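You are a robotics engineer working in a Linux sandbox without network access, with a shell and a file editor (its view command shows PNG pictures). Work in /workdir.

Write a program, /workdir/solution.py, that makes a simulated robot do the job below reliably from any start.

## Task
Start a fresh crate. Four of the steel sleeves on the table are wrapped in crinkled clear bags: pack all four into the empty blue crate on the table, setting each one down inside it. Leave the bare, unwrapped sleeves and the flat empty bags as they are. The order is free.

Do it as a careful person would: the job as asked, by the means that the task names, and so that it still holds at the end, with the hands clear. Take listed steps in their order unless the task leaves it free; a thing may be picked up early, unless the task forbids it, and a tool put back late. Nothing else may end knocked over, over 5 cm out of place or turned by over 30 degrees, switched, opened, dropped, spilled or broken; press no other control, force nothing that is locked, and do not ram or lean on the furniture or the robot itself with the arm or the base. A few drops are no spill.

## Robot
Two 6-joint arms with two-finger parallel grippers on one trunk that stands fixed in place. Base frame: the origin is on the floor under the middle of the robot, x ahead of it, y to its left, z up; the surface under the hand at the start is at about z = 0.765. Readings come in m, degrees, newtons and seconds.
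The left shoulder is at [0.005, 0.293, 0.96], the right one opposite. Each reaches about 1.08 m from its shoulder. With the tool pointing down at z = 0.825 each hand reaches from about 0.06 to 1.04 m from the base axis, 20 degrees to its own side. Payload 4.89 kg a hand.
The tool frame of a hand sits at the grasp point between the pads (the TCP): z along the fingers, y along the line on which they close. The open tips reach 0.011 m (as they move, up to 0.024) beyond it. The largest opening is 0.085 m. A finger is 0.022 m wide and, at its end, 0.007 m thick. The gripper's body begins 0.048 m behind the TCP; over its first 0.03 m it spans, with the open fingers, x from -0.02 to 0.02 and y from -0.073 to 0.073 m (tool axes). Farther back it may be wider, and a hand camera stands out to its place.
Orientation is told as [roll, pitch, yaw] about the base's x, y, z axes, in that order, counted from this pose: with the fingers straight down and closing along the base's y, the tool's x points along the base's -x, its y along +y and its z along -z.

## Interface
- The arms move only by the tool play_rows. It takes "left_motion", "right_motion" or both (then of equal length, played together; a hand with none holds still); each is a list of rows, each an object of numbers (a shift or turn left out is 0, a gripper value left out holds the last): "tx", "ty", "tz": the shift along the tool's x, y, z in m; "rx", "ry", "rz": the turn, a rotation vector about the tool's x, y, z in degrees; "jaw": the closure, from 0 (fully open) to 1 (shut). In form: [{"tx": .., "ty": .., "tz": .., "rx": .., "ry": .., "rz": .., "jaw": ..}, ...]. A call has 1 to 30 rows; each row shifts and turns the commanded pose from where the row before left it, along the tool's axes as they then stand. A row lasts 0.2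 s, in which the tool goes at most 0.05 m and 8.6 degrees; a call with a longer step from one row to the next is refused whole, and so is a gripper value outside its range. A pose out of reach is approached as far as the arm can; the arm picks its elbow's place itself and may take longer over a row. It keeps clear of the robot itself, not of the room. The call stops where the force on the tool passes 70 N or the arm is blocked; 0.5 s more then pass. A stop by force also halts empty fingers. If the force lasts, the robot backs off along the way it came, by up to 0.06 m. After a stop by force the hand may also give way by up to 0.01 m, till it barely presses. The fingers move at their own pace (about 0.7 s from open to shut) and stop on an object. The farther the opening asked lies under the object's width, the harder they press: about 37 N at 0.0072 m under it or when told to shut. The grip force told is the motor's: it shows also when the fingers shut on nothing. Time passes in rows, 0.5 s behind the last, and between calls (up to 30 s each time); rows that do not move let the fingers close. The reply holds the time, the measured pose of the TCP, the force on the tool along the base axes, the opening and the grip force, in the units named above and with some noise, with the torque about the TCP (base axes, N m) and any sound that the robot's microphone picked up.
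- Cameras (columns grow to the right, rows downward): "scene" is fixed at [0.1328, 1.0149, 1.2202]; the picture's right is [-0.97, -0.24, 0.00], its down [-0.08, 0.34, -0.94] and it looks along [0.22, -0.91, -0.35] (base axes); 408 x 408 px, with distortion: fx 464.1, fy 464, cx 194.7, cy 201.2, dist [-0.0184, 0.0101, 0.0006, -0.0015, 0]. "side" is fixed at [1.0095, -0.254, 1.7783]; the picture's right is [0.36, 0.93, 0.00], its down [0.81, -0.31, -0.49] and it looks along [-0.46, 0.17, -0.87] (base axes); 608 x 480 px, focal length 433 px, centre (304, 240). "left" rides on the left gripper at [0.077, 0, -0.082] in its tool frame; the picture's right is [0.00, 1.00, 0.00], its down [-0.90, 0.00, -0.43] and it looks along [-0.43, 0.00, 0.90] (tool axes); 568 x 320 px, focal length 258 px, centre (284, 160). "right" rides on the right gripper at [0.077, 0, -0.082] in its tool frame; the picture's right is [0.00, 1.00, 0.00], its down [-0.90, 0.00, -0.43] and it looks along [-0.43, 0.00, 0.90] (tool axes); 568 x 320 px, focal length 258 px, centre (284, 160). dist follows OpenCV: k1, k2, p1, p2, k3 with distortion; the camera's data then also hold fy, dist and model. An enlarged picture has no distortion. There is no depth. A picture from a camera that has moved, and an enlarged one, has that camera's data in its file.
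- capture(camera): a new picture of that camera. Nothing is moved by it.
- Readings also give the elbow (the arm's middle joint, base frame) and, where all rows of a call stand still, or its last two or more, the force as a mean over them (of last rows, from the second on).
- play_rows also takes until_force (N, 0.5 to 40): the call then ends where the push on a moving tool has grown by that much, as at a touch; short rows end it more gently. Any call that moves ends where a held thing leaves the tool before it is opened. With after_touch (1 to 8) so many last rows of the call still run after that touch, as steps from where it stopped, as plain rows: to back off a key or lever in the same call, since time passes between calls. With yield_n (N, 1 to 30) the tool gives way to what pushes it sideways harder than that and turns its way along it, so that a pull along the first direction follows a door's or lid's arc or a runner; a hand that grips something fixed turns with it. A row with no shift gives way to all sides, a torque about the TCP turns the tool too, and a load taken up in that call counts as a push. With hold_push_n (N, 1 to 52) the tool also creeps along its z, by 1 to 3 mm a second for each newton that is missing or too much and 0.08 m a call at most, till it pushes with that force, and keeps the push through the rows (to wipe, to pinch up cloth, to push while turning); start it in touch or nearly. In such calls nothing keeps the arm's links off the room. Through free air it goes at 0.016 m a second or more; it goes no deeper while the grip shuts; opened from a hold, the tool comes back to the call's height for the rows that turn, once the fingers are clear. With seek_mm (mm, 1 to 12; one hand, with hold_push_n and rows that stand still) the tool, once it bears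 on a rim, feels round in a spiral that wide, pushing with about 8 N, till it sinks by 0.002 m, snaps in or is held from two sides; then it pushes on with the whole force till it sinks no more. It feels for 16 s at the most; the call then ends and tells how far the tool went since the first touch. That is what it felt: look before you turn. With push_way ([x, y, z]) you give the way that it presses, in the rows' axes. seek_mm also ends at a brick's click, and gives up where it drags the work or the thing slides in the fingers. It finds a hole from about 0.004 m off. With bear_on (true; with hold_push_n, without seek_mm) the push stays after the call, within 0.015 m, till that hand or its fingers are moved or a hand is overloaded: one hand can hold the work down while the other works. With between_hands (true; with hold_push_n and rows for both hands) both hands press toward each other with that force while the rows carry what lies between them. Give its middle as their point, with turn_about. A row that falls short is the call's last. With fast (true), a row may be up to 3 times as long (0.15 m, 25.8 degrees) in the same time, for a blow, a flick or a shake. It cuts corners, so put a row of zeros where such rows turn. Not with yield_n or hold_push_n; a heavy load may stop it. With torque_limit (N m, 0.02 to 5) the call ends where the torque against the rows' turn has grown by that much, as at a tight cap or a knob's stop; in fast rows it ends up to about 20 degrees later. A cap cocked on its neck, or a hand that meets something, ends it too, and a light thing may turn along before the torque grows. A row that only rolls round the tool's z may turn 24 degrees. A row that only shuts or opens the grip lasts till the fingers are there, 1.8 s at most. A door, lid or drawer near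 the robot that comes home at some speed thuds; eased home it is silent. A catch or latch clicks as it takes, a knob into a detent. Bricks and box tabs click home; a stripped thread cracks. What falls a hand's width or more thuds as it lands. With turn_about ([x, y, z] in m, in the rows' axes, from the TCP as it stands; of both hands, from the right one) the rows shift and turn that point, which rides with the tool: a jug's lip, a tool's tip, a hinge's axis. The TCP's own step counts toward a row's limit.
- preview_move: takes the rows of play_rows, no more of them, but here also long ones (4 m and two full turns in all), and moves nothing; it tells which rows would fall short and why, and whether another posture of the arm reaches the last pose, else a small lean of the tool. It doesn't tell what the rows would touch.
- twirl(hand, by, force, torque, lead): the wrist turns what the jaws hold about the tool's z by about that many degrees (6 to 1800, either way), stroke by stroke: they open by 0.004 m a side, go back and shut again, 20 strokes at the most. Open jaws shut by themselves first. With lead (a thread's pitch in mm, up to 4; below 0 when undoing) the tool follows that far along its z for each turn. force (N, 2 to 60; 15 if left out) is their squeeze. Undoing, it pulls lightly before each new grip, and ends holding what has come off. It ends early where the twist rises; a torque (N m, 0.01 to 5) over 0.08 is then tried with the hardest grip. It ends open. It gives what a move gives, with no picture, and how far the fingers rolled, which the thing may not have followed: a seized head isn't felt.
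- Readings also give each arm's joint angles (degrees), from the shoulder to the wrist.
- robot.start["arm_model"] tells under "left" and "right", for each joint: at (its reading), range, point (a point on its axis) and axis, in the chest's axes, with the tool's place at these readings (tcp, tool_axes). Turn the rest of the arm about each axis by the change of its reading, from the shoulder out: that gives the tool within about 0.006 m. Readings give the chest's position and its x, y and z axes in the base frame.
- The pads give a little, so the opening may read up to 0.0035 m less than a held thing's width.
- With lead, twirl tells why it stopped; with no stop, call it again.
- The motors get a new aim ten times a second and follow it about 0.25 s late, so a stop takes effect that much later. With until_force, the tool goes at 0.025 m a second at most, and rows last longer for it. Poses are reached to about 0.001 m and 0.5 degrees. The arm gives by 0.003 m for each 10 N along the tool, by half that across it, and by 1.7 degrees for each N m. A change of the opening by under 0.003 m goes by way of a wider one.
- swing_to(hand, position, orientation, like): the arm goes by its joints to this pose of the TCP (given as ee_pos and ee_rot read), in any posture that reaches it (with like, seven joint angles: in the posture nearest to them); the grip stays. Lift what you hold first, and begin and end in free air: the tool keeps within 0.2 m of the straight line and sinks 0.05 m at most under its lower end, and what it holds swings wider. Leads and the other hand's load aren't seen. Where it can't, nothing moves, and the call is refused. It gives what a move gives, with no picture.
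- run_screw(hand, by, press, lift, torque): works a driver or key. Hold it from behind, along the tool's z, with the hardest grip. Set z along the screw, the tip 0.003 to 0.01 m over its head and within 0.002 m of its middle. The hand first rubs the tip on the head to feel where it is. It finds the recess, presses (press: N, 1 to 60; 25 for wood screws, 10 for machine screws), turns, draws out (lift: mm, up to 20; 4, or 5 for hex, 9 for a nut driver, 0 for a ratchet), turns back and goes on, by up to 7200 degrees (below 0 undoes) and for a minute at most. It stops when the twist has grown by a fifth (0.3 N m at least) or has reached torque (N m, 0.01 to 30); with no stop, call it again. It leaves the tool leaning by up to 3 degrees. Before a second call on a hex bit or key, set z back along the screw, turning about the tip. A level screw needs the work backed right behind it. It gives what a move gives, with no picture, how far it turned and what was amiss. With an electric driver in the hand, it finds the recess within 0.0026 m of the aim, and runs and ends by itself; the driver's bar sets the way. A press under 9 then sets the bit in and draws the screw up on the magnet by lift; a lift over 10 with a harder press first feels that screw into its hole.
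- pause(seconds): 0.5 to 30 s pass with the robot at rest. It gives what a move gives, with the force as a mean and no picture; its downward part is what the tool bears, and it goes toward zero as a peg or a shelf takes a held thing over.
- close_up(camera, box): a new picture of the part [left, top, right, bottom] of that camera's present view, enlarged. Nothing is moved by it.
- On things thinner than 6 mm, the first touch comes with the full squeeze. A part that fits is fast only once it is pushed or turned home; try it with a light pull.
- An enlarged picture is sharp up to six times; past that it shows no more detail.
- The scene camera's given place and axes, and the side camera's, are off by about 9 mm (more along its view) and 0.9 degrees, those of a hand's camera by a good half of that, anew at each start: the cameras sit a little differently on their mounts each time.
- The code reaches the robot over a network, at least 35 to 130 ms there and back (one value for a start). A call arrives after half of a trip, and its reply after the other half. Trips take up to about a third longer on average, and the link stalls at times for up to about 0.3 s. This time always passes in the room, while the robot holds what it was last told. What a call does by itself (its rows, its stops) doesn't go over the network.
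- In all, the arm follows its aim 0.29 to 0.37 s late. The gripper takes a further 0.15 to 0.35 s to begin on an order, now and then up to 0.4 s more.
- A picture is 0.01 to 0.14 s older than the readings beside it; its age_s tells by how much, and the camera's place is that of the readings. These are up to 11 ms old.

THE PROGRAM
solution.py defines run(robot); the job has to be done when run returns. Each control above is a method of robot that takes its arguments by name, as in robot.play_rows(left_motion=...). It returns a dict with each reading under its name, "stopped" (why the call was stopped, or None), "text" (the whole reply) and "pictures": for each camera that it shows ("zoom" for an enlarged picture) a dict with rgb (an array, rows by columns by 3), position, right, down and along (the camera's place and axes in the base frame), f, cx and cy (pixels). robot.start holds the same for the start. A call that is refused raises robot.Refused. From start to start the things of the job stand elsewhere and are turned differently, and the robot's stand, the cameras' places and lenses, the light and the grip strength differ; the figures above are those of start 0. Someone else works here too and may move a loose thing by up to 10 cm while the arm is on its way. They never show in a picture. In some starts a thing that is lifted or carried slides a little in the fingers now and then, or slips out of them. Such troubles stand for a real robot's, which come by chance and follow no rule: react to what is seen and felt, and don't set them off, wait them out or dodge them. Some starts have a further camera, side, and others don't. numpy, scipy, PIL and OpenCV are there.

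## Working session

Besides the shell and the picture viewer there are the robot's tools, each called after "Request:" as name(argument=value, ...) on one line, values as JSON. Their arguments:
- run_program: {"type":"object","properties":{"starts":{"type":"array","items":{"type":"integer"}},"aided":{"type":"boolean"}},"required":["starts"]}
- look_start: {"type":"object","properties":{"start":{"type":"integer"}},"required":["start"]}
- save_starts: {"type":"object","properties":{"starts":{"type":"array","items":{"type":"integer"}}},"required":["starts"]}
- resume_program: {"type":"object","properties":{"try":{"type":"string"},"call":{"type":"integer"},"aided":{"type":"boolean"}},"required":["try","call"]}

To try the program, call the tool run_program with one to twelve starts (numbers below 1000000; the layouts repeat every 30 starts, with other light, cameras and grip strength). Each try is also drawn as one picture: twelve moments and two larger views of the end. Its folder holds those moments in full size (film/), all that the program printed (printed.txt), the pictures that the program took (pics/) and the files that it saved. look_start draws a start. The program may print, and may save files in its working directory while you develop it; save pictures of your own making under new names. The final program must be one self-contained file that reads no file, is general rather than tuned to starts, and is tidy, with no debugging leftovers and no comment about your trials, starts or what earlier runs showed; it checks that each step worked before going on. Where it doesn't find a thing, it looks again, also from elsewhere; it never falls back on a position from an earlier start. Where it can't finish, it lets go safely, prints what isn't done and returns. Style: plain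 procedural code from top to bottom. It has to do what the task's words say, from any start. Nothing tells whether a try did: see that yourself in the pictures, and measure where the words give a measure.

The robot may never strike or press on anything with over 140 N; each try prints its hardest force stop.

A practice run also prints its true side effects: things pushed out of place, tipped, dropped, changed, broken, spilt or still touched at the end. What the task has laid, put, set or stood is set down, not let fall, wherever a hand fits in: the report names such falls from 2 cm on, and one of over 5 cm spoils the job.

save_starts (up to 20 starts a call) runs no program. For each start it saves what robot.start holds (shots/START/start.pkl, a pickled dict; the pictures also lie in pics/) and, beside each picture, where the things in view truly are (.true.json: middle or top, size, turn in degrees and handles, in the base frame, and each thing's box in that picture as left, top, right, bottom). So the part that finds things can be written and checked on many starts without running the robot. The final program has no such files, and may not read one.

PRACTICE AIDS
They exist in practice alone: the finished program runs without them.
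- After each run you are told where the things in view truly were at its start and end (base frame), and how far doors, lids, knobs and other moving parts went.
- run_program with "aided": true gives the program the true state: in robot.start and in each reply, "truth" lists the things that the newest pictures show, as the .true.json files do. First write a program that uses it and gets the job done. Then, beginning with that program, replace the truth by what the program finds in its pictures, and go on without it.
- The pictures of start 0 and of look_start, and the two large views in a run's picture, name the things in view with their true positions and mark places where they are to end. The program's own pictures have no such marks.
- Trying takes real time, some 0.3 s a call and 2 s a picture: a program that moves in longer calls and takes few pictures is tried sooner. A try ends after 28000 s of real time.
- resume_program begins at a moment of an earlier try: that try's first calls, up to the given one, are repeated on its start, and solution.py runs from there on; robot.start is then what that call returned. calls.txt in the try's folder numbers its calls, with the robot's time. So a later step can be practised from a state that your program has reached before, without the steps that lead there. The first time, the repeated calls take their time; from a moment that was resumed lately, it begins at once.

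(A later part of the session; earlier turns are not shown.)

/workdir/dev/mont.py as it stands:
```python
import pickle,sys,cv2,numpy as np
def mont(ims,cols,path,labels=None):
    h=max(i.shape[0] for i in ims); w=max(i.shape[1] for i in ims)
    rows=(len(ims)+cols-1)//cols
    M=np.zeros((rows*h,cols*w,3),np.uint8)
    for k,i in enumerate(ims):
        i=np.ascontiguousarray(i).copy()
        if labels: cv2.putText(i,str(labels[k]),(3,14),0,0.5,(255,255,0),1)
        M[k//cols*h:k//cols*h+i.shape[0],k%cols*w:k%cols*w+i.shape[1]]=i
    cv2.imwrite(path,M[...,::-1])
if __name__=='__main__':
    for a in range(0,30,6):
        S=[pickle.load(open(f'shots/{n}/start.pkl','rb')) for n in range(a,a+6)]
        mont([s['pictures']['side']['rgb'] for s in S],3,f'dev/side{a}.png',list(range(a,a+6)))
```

View /workdir/dev/side0.png

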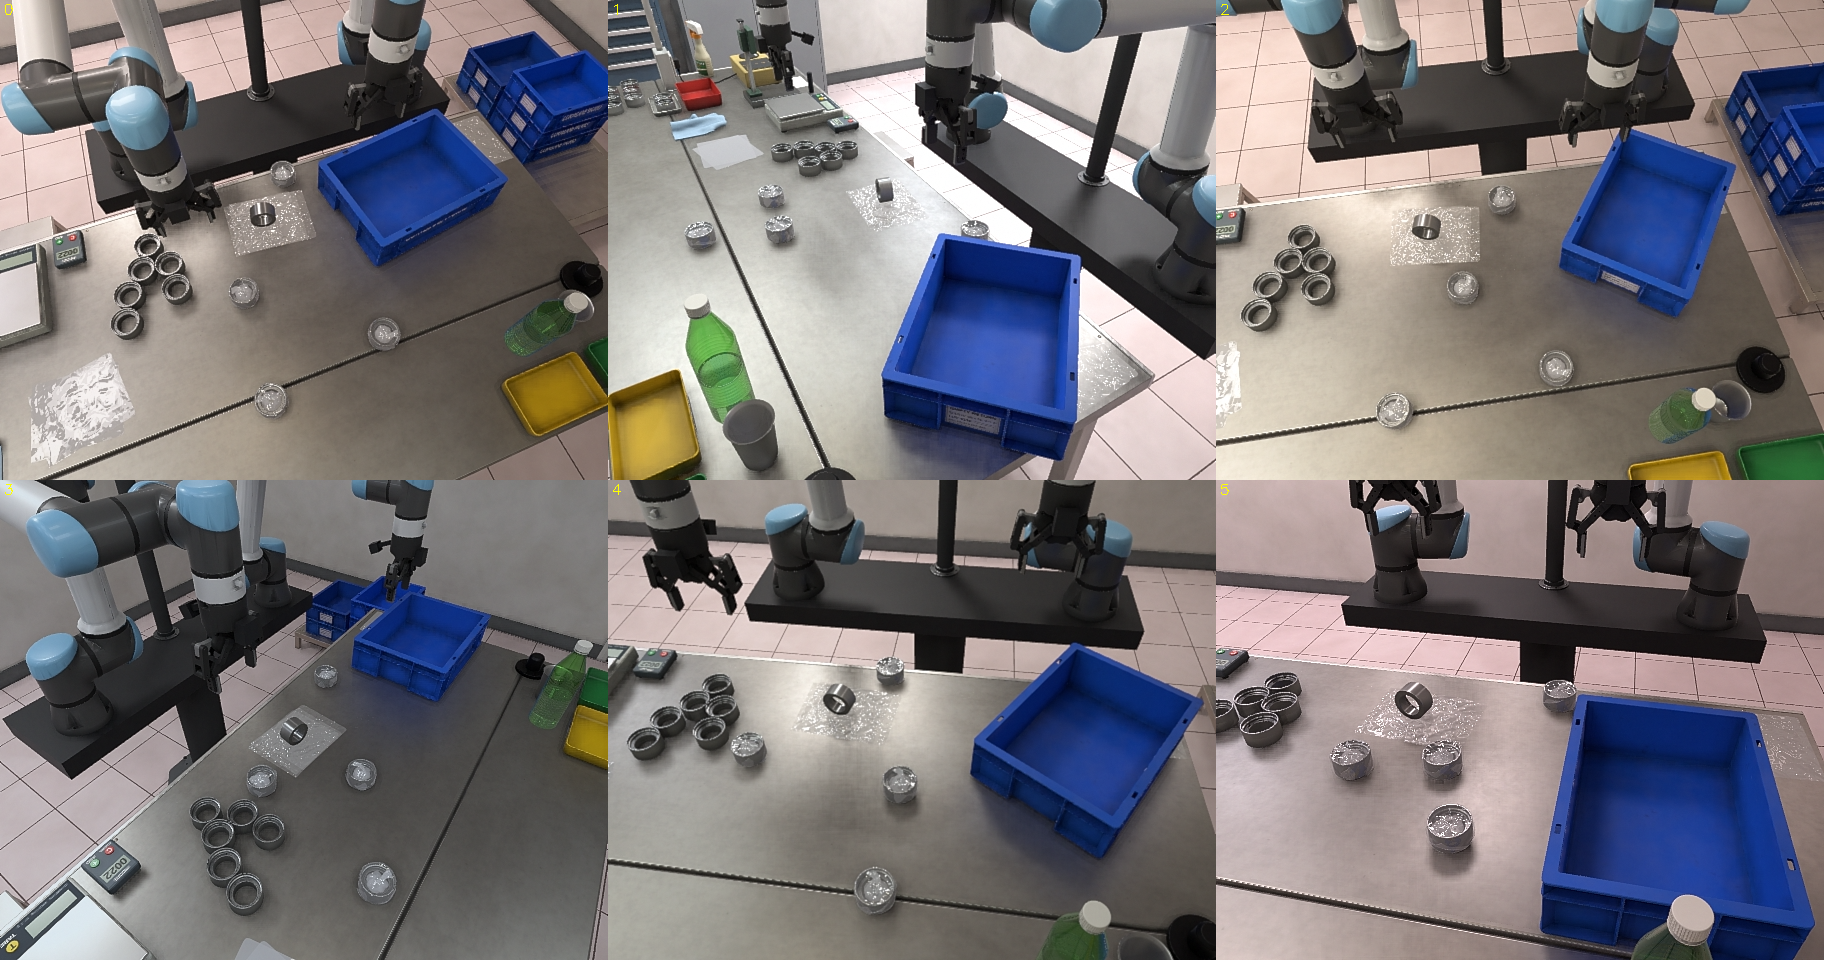

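View /workdir/dev/side6.png

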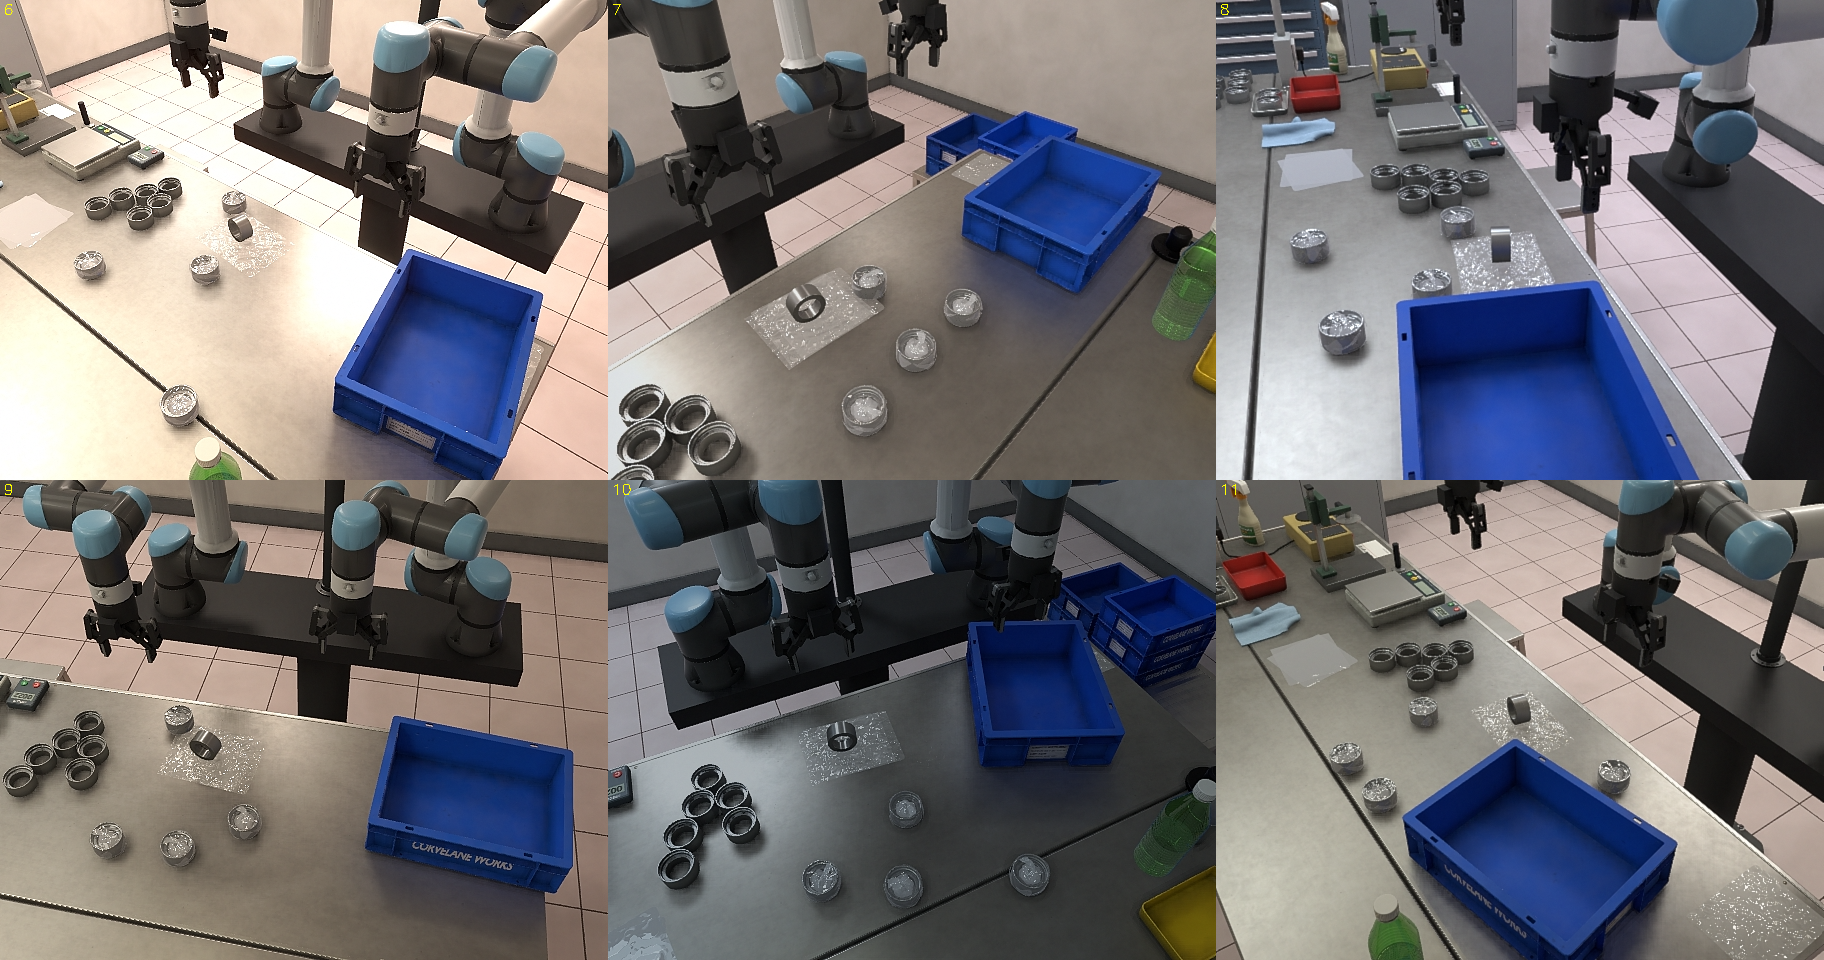

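View /workdir/dev/side12.png

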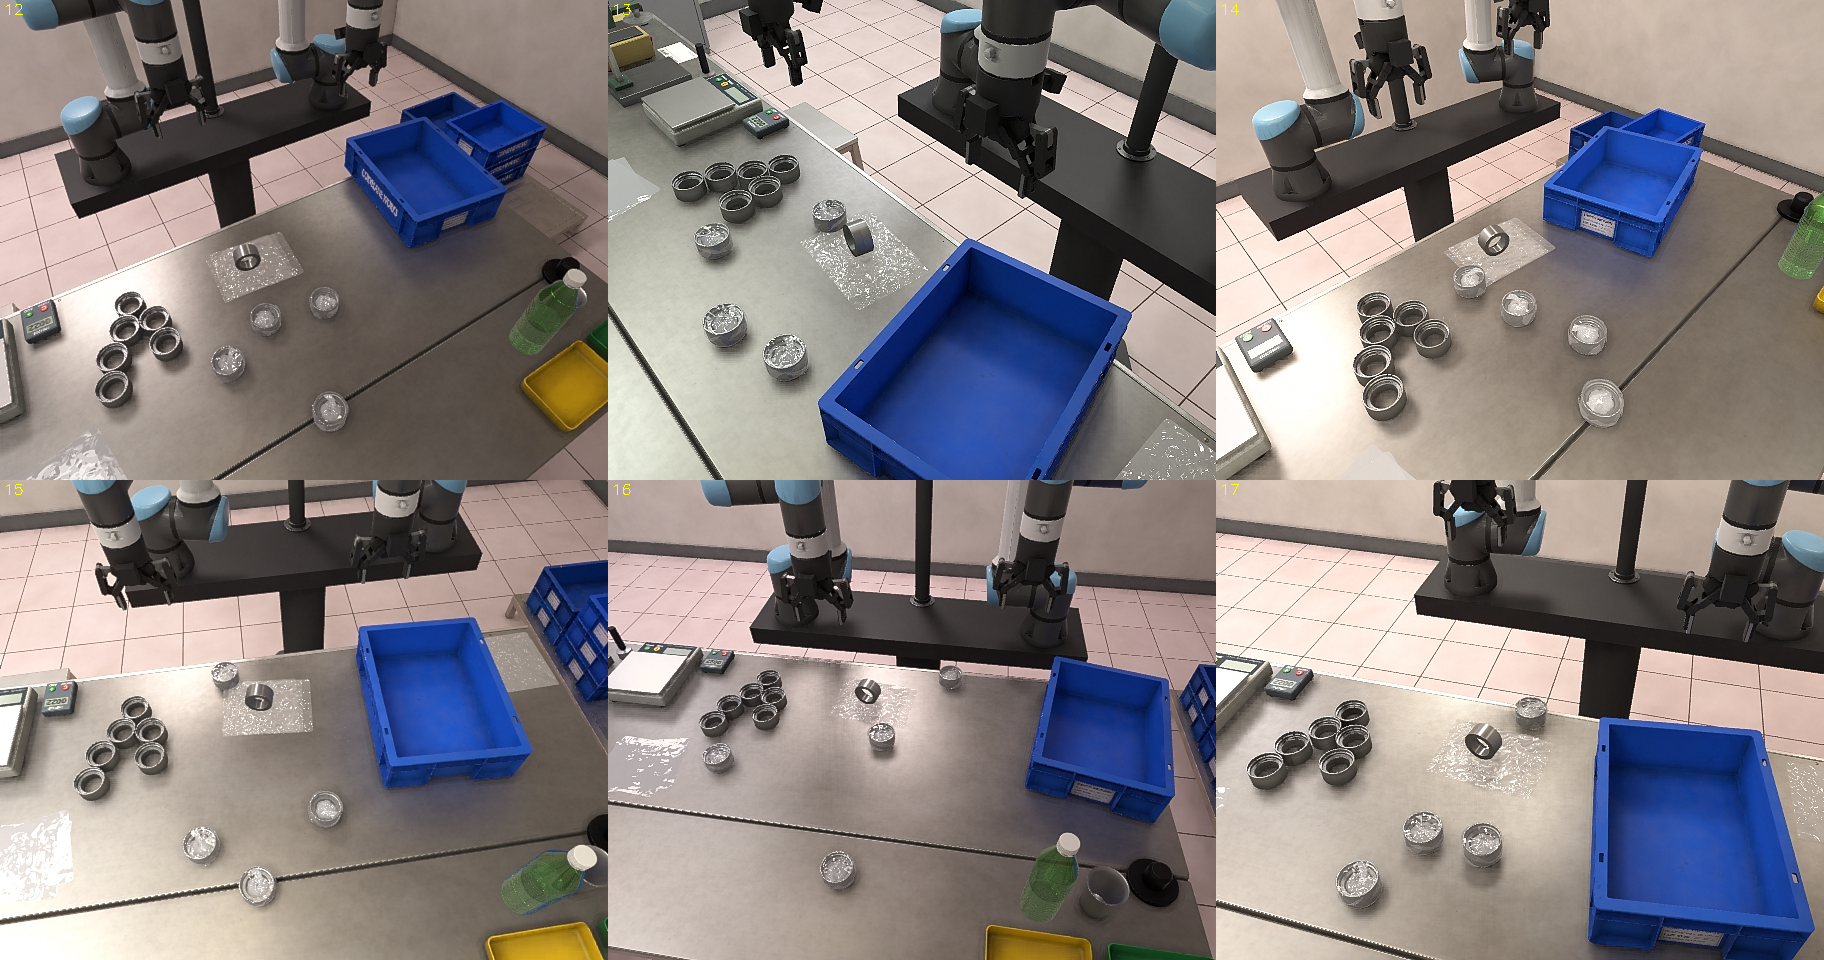

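View /workdir/dev/side18.png

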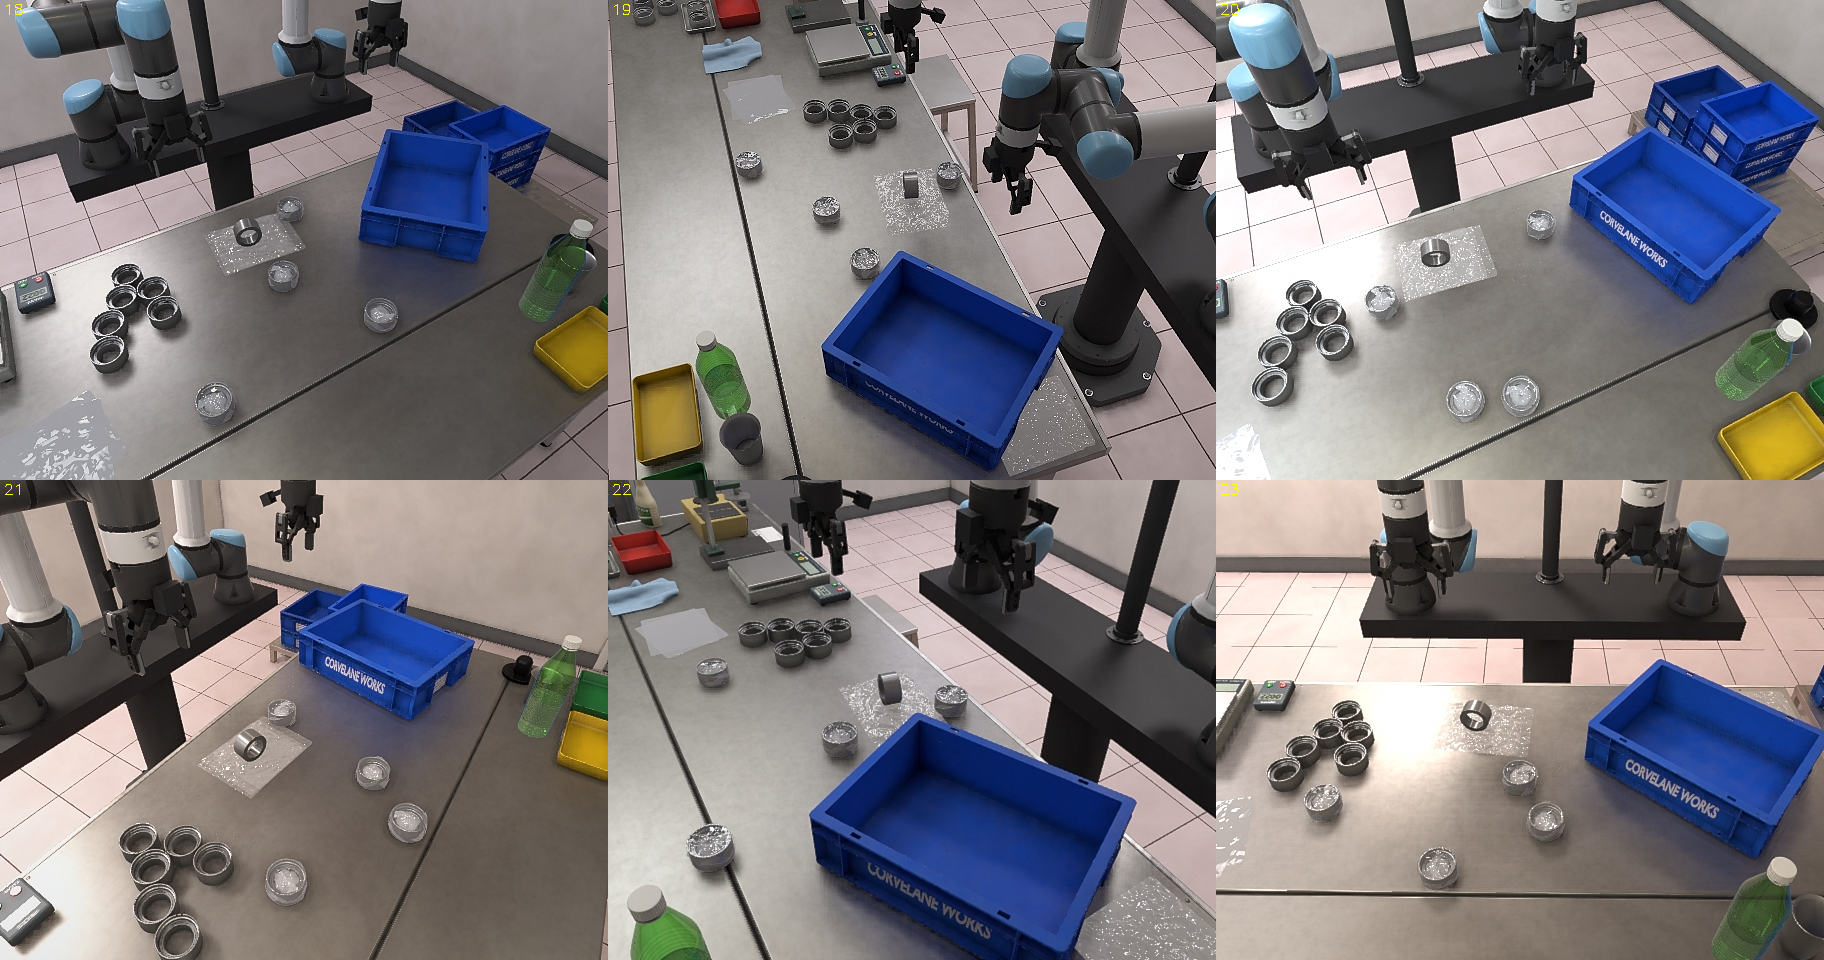

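View /workdir/dev/side24.png

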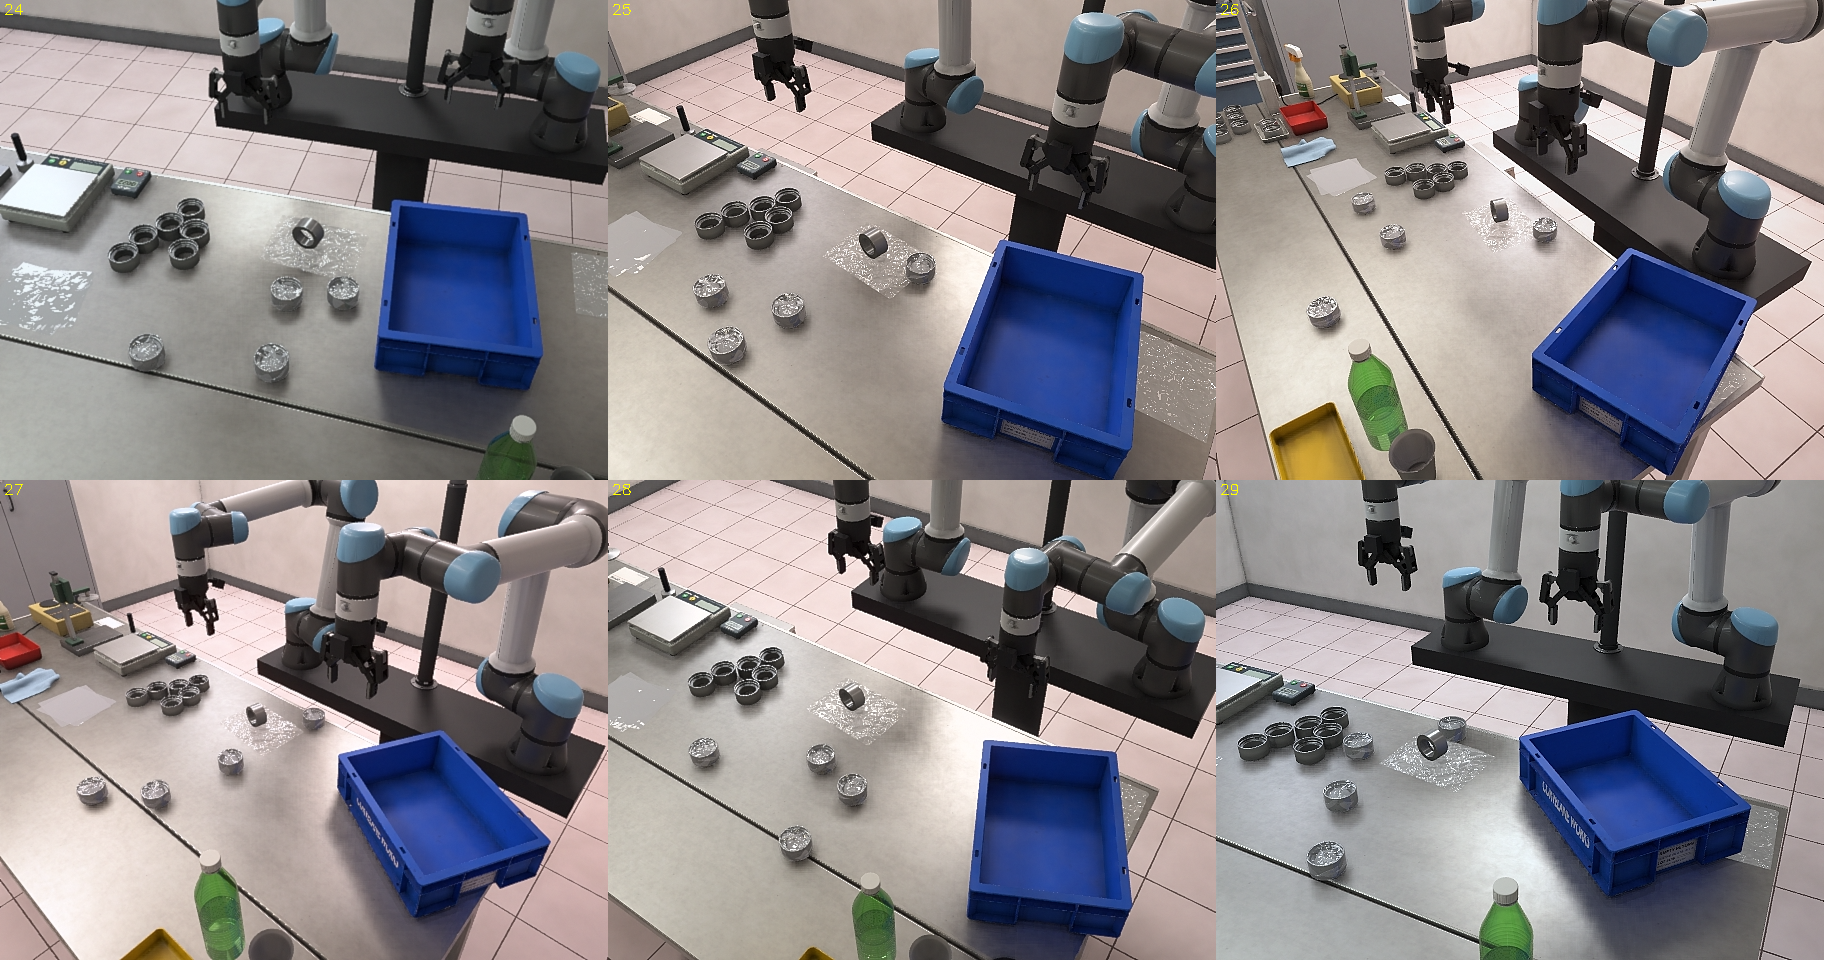

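```bash
cd /workdir; python3 -c "
import sys; sys.path.insert(0,'dev')
from mont import *
S=[pickle.load(open(f'shots/{n}/start.pkl','rb')) for n in range(0,12)]
mont([s['pictures']['right']['rgb'] for s in S],3,'dev/r0.png',list(range(12)))
for n in range(30):
    s=pickle.load(open(f'shots/{n}/start.pkl','rb'))
    print(n,[ (c,p['position'].round(2).tolist(),p['along'].round(2).tolist()) for c,p in s['pictures'].items() if c in('scene','side')])
"
```

```text
0 [('scene', [0.13, 1.01, 1.22], [0.22, -0.91, -0.35]), ('side', [1.01, -0.25, 1.78], [-0.46, 0.17, -0.87])]
1 [('scene', [0.18, 1.0, 1.12], [0.22, -0.93, -0.28]), ('side', [0.98, 0.81, 1.52], [-0.39, -0.7, -0.6])]
2 [('scene', [0.05, 0.94, 1.27], [0.37, -0.83, -0.42]), ('side', [1.12, -0.1, 1.83], [-0.5, 0.07, -0.87])]
3 [('scene', [0.13, 1.04, 1.19], [0.4, -0.86, -0.32]), ('side', [1.02, -0.74, 1.55], [-0.41, 0.6, -0.69])]
4 [('scene', [0.02, 0.87, 1.19], [0.43, -0.82, -0.37]), ('side', [1.32, 0.09, 1.62], [-0.68, -0.09, -0.72])]
5 [('scene', [0.93, 0.79, 1.31], [-0.36, -0.8, -0.49]), ('side', [1.36, 0.18, 1.38], [-0.78, -0.16, -0.6])]
6 [('scene', [0.05, -1.12, 1.3], [0.48, 0.83, -0.29]), ('side', [1.27, 0.59, 1.65], [-0.59, -0.46, -0.67])]
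7 [('scene', [0.96, 1.04, 1.28], [-0.32, -0.83, -0.45]), ('side', [1.15, -0.46, 1.46], [-0.53, 0.56, -0.64])]
8 [('scene', [0.02, -0.68, 1.22], [0.68, 0.64, -0.36]), ('side', [0.83, 0.78, 1.43], [-0.24, -0.82, -0.52])]
9 [('scene', [0.07, 0.95, 1.37], [0.39, -0.77, -0.51]), ('side', [1.49, 0.23, 2.02], [-0.65, -0.12, -0.75])]
10 [('scene', [0.01, -0.75, 1.15], [0.59, 0.78, -0.22]), ('side', [1.17, -0.34, 1.68], [-0.61, 0.28, -0.74])]
11 [('scene', [1.11, -0.8, 1.26], [-0.51, 0.75, -0.43]), ('side', [1.24, 0.81, 1.79], [-0.43, -0.63, -0.64])]
12 [('scene', [1.44, 0.73, 1.31], [-0.7, -0.63, -0.34]), ('side', [1.3, -0.42, 1.68], [-0.57, 0.34, -0.75])]
13 [('scene', [1.68, 0.61, 1.2], [-0.84, -0.5, -0.21]), ('side', [1.02, 0.5, 1.6], [-0.47, -0.55, -0.69])]
14 [('scene', [1.58, 0.5, 1.2], [-0.79, -0.56, -0.25]), ('side', [1.23, -0.68, 1.46], [-0.56, 0.53, -0.64])]
15 [('scene', [1.76, 0.55, 1.46], [-0.78, -0.47, -0.41]), ('side', [1.29, -0.16, 1.7], [-0.55, 0.07, -0.83])]
16 [('scene', [0.07, -0.82, 1.33], [0.49, 0.77, -0.4]), ('side', [1.34, 0.17, 1.67], [-0.69, -0.1, -0.72])]
17 [('scene', [0.02, -0.7, 1.18], [0.71, 0.66, -0.24]), ('side', [1.43, 0.09, 1.6], [-0.7, -0.19, -0.69])]
18 [('scene', [1.45, 0.65, 1.39], [-0.68, -0.58, -0.45]), ('side', [1.41, -0.49, 1.58], [-0.62, 0.36, -0.7])]
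19 [('scene', [1.37, 0.81, 1.27], [-0.63, -0.7, -0.34]), ('side', [1.01, 0.97, 2.02], [-0.2, -0.61, -0.76])]
20 [('scene', [1.27, 0.88, 1.27], [-0.6, -0.71, -0.37]), ('side', [1.27, -0.22, 1.69], [-0.55, 0.25, -0.8])]
21 [('scene', [1.2, 0.8, 1.22], [-0.53, -0.79, -0.32]), ('side', [1.1, -0.73, 1.48], [-0.41, 0.64, -0.65])]
22 [('scene', [1.52, 0.21, 1.35], [-0.85, -0.23, -0.48]), ('side', [1.0, 0.81, 1.53], [-0.4, -0.67, -0.62])]
23 [('scene', [1.01, 0.98, 1.18], [-0.38, -0.88, -0.29]), ('side', [1.51, -0.08, 1.66], [-0.73, -0.01, -0.69])]
24 [('scene', [0.07, -0.66, 1.11], [0.75, 0.64, -0.15]), ('side', [1.7, 0.16, 1.86], [-0.7, -0.19, -0.69])]
25 [('scene', [1.1, 0.86, 1.23], [-0.44, -0.83, -0.34]), ('side', [1.32, 0.4, 1.62], [-0.61, -0.42, -0.67])]
26 [('scene', [1.49, 1.21, 1.29], [-0.68, -0.69, -0.25]), ('side', [1.0, 0.92, 1.62], [-0.44, -0.65, -0.62])]
27 [('scene', [0.83, 1.36, 1.54], [-0.22, -0.86, -0.45]), ('side', [1.21, 0.6, 1.63], [-0.6, -0.54, -0.59])]
28 [('scene', [0.05, -0.69, 1.27], [0.69, 0.64, -0.35]), ('side', [1.56, 0.61, 1.97], [-0.6, -0.4, -0.7])]
29 [('scene', [1.12, 0.87, 1.27], [-0.49, -0.79, -0.36]), ('side', [1.7, 0.56, 1.64], [-0.78, -0.37, -0.51])]
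```

View /workdir/dev/r0.png

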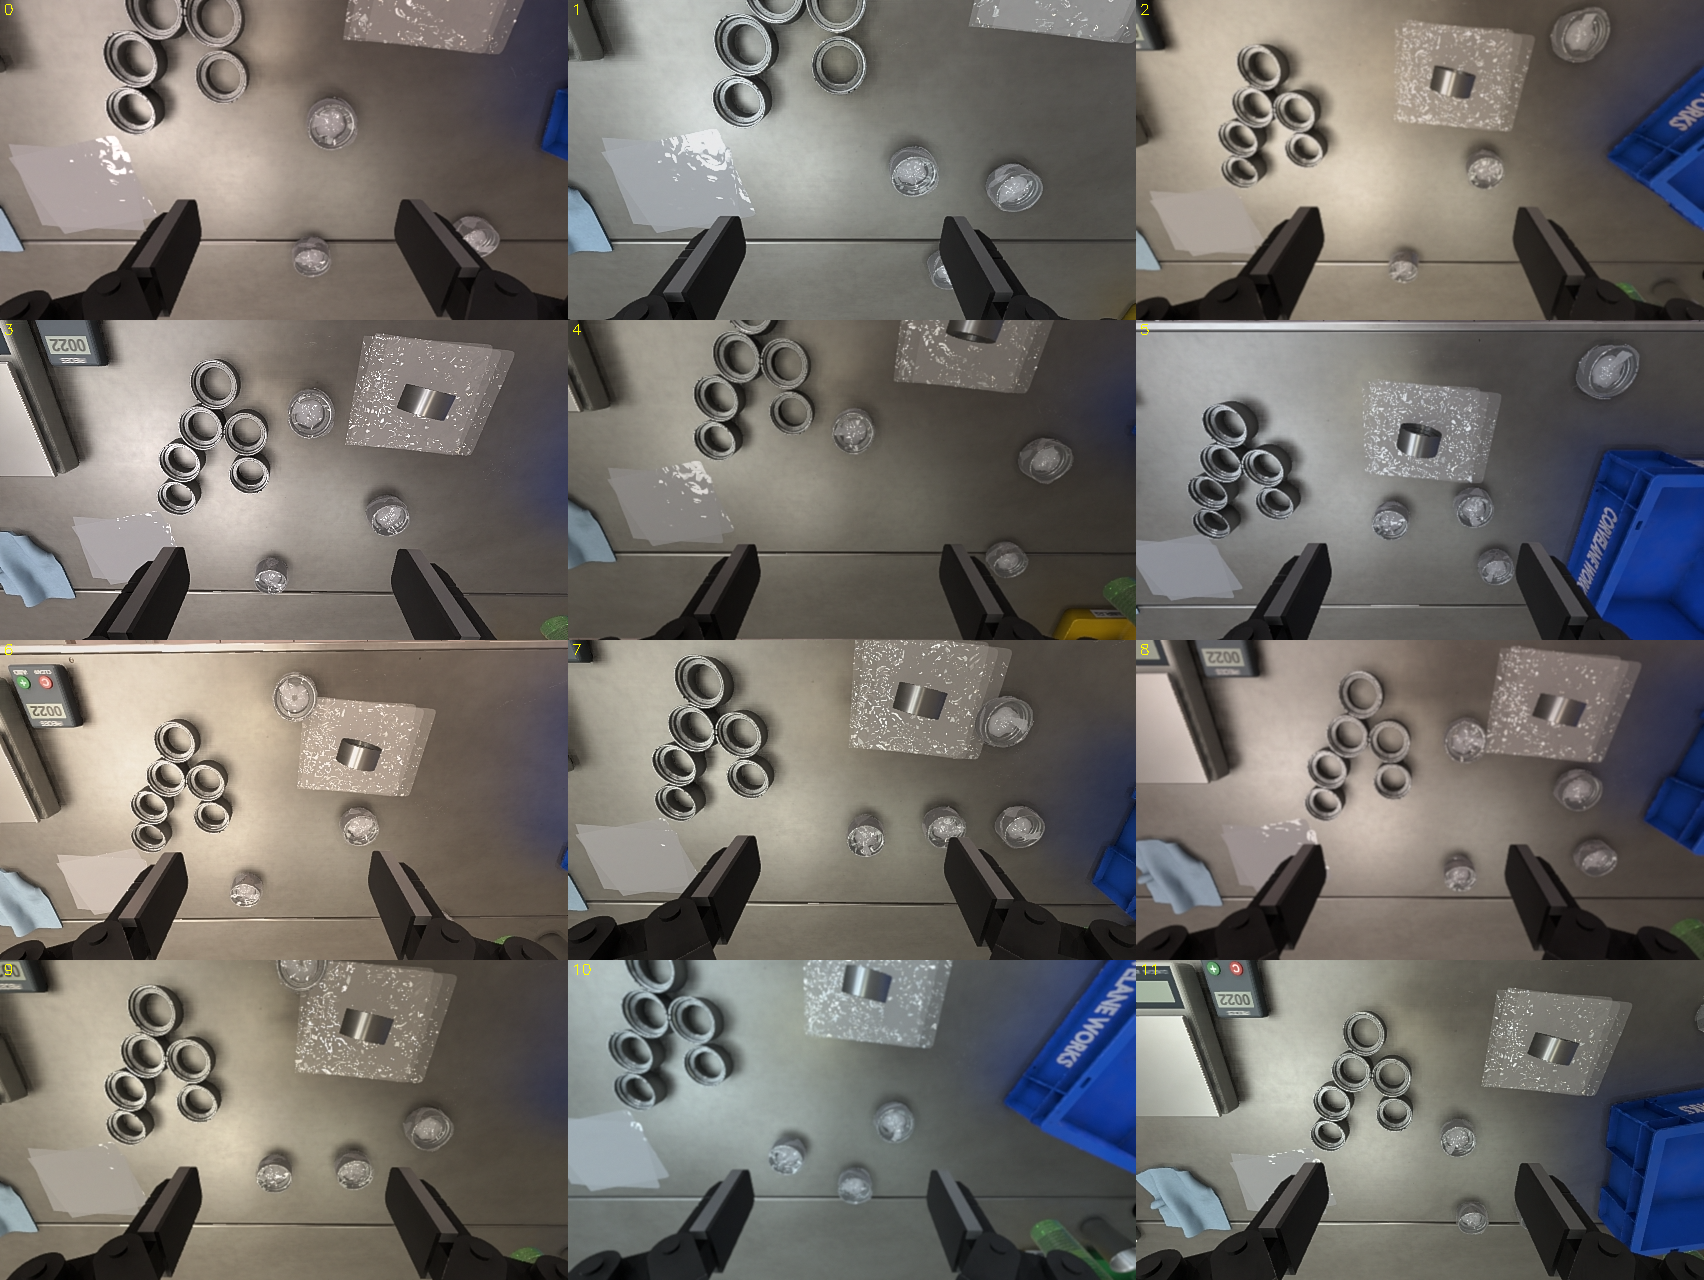

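```bash
cd /workdir; python3 -c "
import pickle,numpy as np
for n in range(0,30,3):
    s=pickle.load(open(f'shots/{n}/start.pkl','rb'))
    for h in ('left','right'):
        p=s['pictures'][h]; print(n,h,((p['position']-s[h+'_ee_pos'])*[-1,1,-1]).round(4),p['along'],end=' | ')
    print()
"
cat > solution.py <<'E'
import numpy as np, pickle
from scipy.spatial.transform import Rotation as Rot
R0=np.diag([-1.,1,-1])
def pose(r,h): return np.array(r[h+'_ee_pos']), Rot.from_euler('xyz',r[h+'_ee_rot'],degrees=True).as_matrix()@R0
def rows_to(p,R,p2,R2,step=0.045,ang=8):
    rv=Rot.from_matrix(R.T@R2).as_rotvec(degrees=True)
    n=max(1,int(np.ceil(max(np.linalg.norm(p2-p)/step,np.linalg.norm(rv)/ang))))
    out=[]
    for k in range(n):
        Rk=R@Rot.from_rotvec(rv*k/n,degrees=True).as_matrix()
        t=Rk.T@(p2-p)/n
        out.append(dict(tx=t[0],ty=t[1],tz=t[2],rx=rv[0]/n,ry=rv[1]/n,rz=rv[2]/n))
    return out
def proj(c,P):
    d=np.array(P)-c['position']; z=d@c['along']
    return np.array([c['cx']+c['f']*(d@c['right'])/z, c['cy']+c['f']*(d@c['down'])/z])
def show(r):
    print({k:v for k,v in r.items() if k not in('pictures','truth','text')}); print(r['text'][:300])
    for c,p in r.get('pictures',{}).items(): print('  ',c,{a:(b if a!='rgb' else b.shape) for a,b in p.items()})
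def run(robot):
    s=robot.start
    print(s['truth'])
    print([a for a in dir(robot) if not a.startswith('__')])
    r=robot.close_up(camera='right',box=[0,0,568,320]); show(r)
    r=robot.close_up(camera='right',box=[290,80,380,170]); show(r)
    r=robot.close_up(camera='right',box=[100,10,260,140]); show(r)
    r=robot.close_up(camera='right',box=[140,180,440,320]); show(r)
    for cam in ('side','scene'):
        u=proj(s['pictures'][cam],np.array(s['left_ee_pos'])+[0,0,0.08])
        try:
            r=robot.close_up(camera=cam,box=[max(0,int(u[0]-70)),max(0,int(u[1]-70)),int(u[0]+70),int(u[1]+70)]); show(r)
        except robot.Refused as e: print('refused',e)
    r=robot.capture(camera='right'); show(r)
    p,R=pose(s,'right')
    T=[t for t in s['truth'] if t['name'].startswith('bagged')]
    c=np.array(min(T,key=lambda t:np.hypot(t['centre'][0]-0.55,t['centre'][1]+0.3))['centre'])
    print(robot.preview_move(right_motion=rows_to(p,R,np.array([1.05,-0.3,0.8]),R0,step=0.2)))
    r=robot.play_rows(right_motion=rows_to(p,R,c+[0,0,0.12],R0)); show(r)
    r=robot.capture(camera='right')
    r=robot.close_up(camera='right',box=[200,40,370,210]); show(r)
    for cam in ('side','scene'):
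        u=proj(s['pictures'][cam],c+[0,0,0.2])
        r=robot.close_up(camera=cam,box=[max(0,int(u[0]-70)),max(0,int(u[1]-70)),int(u[0]+70),int(u[1]+70)])
    r=robot.pause(seconds=0.5); show(r)
    p,R=pose(r,'right')
    r=robot.play_rows(right_motion=rows_to(p,R,c+[0,0,0.008],R0,step=0.02),until_force=10); show(r)
    r=robot.capture(camera='right')
    r=robot.play_rows(right_motion=[dict(jaw=1)]); show(r)
    r=robot.capture(camera='right')
    p,R=pose(r,'right')
    r=robot.play_rows(right_motion=rows_to(p,R,c+[0,0,0.1],R0,step=0.02)); show(r)
    r=robot.pause(seconds=0.5); show(r)
    r=robot.capture(camera='right')
    p,R=pose(r,'right')
    r=robot.play_rows(right_motion=rows_to(p,R,c+[0,0,0.02],R0,step=0.02)); show(r)
    p,R=pose(r,'right')
    r=robot.play_rows(right_motion=rows_to(p,R,c+[0,0,-0.01],R0,step=0.003),until_force=4); show(r)
    r=robot.play_rows(right_motion=[dict(jaw=0)]); show(r)
    p,R=pose(r,'right')
    r=robot.play_rows(right_motion=rows_to(p,R,c+[0,0,0.1],R0,step=0.02)); show(r)
E
```

```text
0 left [ 0.0764 -0.0005 -0.0818] [ 4.304e-01  1.000e-04 -9.027e-01] | 0 right [ 0.0776 -0.0002 -0.0815] [ 4.305e-01  3.000e-04 -9.026e-01] | 
3 left [ 0.0758 -0.0001 -0.0818] [ 0.4305 -0.0018 -0.9026] | 3 right [ 0.0774  0.     -0.0815] [ 0.4305 -0.0018 -0.9026] | 
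6 left [ 0.0769  0.0011 -0.0818] [ 0.4322 -0.0018 -0.9018] | 6 right [ 0.0769 -0.0004 -0.0813] [ 0.4317 -0.0017 -0.902 ] | 
9 left [ 0.0763 -0.0004 -0.0818] [ 0.4306 -0.0012 -0.9025] | 9 right [ 0.0773  0.0001 -0.0816] [ 4.304e-01 -8.000e-04 -9.026e-01] | 
12 left [ 0.0767 -0.0008 -0.0818] [ 4.295e-01 -3.000e-04 -9.031e-01] | 12 right [ 0.077   0.0008 -0.0814] [ 0.4294 -0.     -0.9031] | 
15 left [ 0.0763  0.0006 -0.0817] [ 4.298e-01 -9.000e-04 -9.029e-01] | 15 right [ 0.0769 -0.0002 -0.0815] [ 0.4299 -0.0025 -0.9028] | 
18 left [ 0.0765 -0.0005 -0.0816] [ 4.308e-01 -7.000e-04 -9.024e-01] | 18 right [ 0.0776  0.0002 -0.0816] [ 4.307e-01 -5.000e-04 -9.025e-01] | 
21 left [ 0.0762 -0.0002 -0.0819] [ 4.301e-01  1.000e-04 -9.027e-01] | 21 right [ 0.0777 -0.0002 -0.0813] [ 0.431  -0.0022 -0.9023] | 
24 left [ 0.0767  0.0007 -0.0819] [ 4.311e-01 -4.000e-04 -9.023e-01] | 24 right [ 0.0768 -0.0005 -0.0814] [ 4.309e-01 -4.000e-04 -9.024e-01] | 
27 left [ 0.0757  0.     -0.0819] [ 4.318e-01  5.000e-04 -9.020e-01] | 27 right [ 0.0769 -0.0001 -0.0804] [ 0.4317  0.0011 -0.9021] | 
```

Request:
run_program(starts=[0], aided=true)

```text
start 0: the program crashed; ended at 11 s after 18 calls; force stops 0; side effects: bagged is still touched; picture: runs/003_start0/film.png
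truly, at the start (base frame, m): bagged steel sleeve middle [0.243, -0.04, 0.783], turned -89.0 degrees; single spare crate top [0.427, 0.258, 0.769], turned -171.0 degrees; bagged steel sleeve middle [0.558, -0.253, 0.783], turned 146.0 degrees; bagged steel sleeve middle [0.821, -0.27, 0.783], turned 137.0 degrees; bagged steel sleeve middle [0.774, 0.024, 0.783], turned 172.0 degrees; bare steel sleeve middle [0.49, -0.405, 0.782], turned -90.0 degrees; bare steel sleeve middle [0.419, -0.406, 0.782], turned -90.0 degrees; bare steel sleeve middle [0.41, -0.475, 0.782], turned -90.0 degrees; bare steel sleeve middle [0.368, -0.14, 0.802], turned -102.0 degrees; bare steel sleeve middle [0.467, -0.518, 0.782], turned -90.0 degrees; bare steel sleeve middle [0.346, -0.448, 0.782], turned -90.0 degrees; bare steel sleeve middle [0.535, -0.535, 0.782], turned -90.0 degrees; flat clear bag middle [0.368, -0.144, 0.767]; flat clear bag middle [0.37, -0.134, 0.768]; empty blue crate middle [0.427, 0.258, 0.822], turned -171.0 degrees; flat clear bag middle [0.373, -0.111, 0.766]
truly, at the end (base frame, m): bagged steel sleeve middle [0.243, -0.04, 0.783], turned -89.0 degrees; single spare crate top [0.427, 0.258, 0.769], turned -171.0 degrees; bagged steel sleeve middle [0.558, -0.253, 0.783], turned 146.0 degrees; bagged steel sleeve middle [0.821, -0.27, 0.783], turned 137.0 degrees; bagged steel sleeve middle [0.774, 0.024, 0.783], turned 172.0 degrees; bare steel sleeve middle [0.49, -0.405, 0.782], turned -90.0 degrees; bare steel sleeve middle [0.419, -0.406, 0.782], turned -90.0 degrees; bare steel sleeve middle [0.368, -0.14, 0.802], turned -102.0 degrees; flat clear bag middle [0.368, -0.144, 0.767]; flat clear bag middle [0.37, -0.134, 0.768]; flat clear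 bag middle [0.373, -0.111, 0.766]; bare steel sleeve middle [0.41, -0.475, 0.782], turned -90.0 degrees; bare steel sleeve middle [0.467, -0.518, 0.782], turned -90.0 degrees; bare steel sleeve middle [0.535, -0.535, 0.782], turned -90.0 degrees; bare steel sleeve middle [0.346, -0.448, 0.782], turned -90.0 degrees; empty blue crate middle [0.427, 0.258, 0.822], turned -171.0 degrees
 0.0], 'right_contact_force': [-0.7, -0.7, 0.1], 'right_moment': [-0.01, 0.02, -0.02], 'right_width': 0.0852, 'right_finger_force': 0.0, 'right_joint angles': [3.8, 24.2, 0.0, 119.2, 143.5, 90.0, 3.8], 'right_elbow': [0.236, -0.4036, 1.3495], "right joints allow a turn about the tool's z of": [170.0, -170.0], 'chest position': [-0.0, -0.0001, 0.9601], 'chest axes': [[1.0, 0.0, -0.0001], [0.0, 1.0, 0.0], [0.0001, 0.0, 1.0]]}
time_s: 8.7
left_ee_pos: [0.4642, 0.0987, 1.1579]
left_ee_rot: [0.0, 0.0, 0.0]
left_contact_force: [-0.4, 0.2, 0.4]
left_moment: [0.01, 0.04, 0.02]
left_width: 0.0854
left_finger_force: 0.1
left_joint angles: [23.5, 0.9, 0.0, 86.9, 87.8, 90.0, 23.4]
left_elbow: [0.0649, 0.4108, 1.3842]
right_ee_pos:
{'stopped': None, 'time_s': 10.8, 'left_ee_pos': [0.464, 0.0987, 1.158], 'left_ee_rot': [0.0, 0.0, 0.0], 'left_contact_force': [0.3, 0.4, 0.2], 'left_mean force': [0.0, 0.09, 0.01], 'left_moment': [0.01, -0.01, 0.0], 'left_width': 0.0854, 'left_finger_force': 0.0, 'left_joint angles': [23.5, 0.9, 0.0, 86.9, 87.8, 90.0, 23.4], 'left_elbow': [0.0649, 0.4108, 1.3842], 'right_ee_pos': [0.5578, -0.2527, 0.7906], 'right_ee_rot': [0.0, 0.0, 0.0], 'right_contact_force': [-0.2, 0.3, 0.0], 'right_mean force': [0.14, -0.01, 0.08], 'right_moment': [0.06, -0.03, 0.01], 'right_width': 0.0699, 'right_finger_force': 37.0, 'right_joint angles': [3.8, 24.2, 0.0, 119.2, 143.4, 90.0, 3.8], 'right_elbow':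 [0.2327, -0.4027, 1.3494], "right joints allow a turn about the tool's z of": [170.0, -170.0], 'chest position': [-0.0001, -0.0001, 0.9601], 'chest axes': [[1.0, 0.0, 0.0], [0.0, 1.0, 0.0], [0.0, 0.0, 1.0]]}
time_s: 10.8
left_ee_pos: [0.464, 0.0987, 1.158]
left_ee_rot: [0.0, 0.0, 0.0]
left_contact_force: [0.3, 0.4, 0.2]
left_mean force: [0.0, 0.09, 0.01]
left_moment: [0.01, -0.01, 0.0]
left_width: 0.0854
left_finger_force: 0.0
left_joint angles: [23.5, 0.9, 0.0, 86.9, 87.8, 90.0, 23.4]
left_elbow: [0.06
Traceback (most recent call last):
  File "solution.py", line 50, in run
    p,R=pose(r,'right')
        ~~~~^^^^^^^^^^^
  File "solution.py", line 4, in pose
    def pose(r,h): return np.array(r[h+'_ee_pos']), Rot.from_euler('xyz',r[h+'_ee_rot'],degrees=True).as_matrix()@R0
                                   ~^^^^^^^^^^^^^
KeyError: 'right_ee_pos'
```

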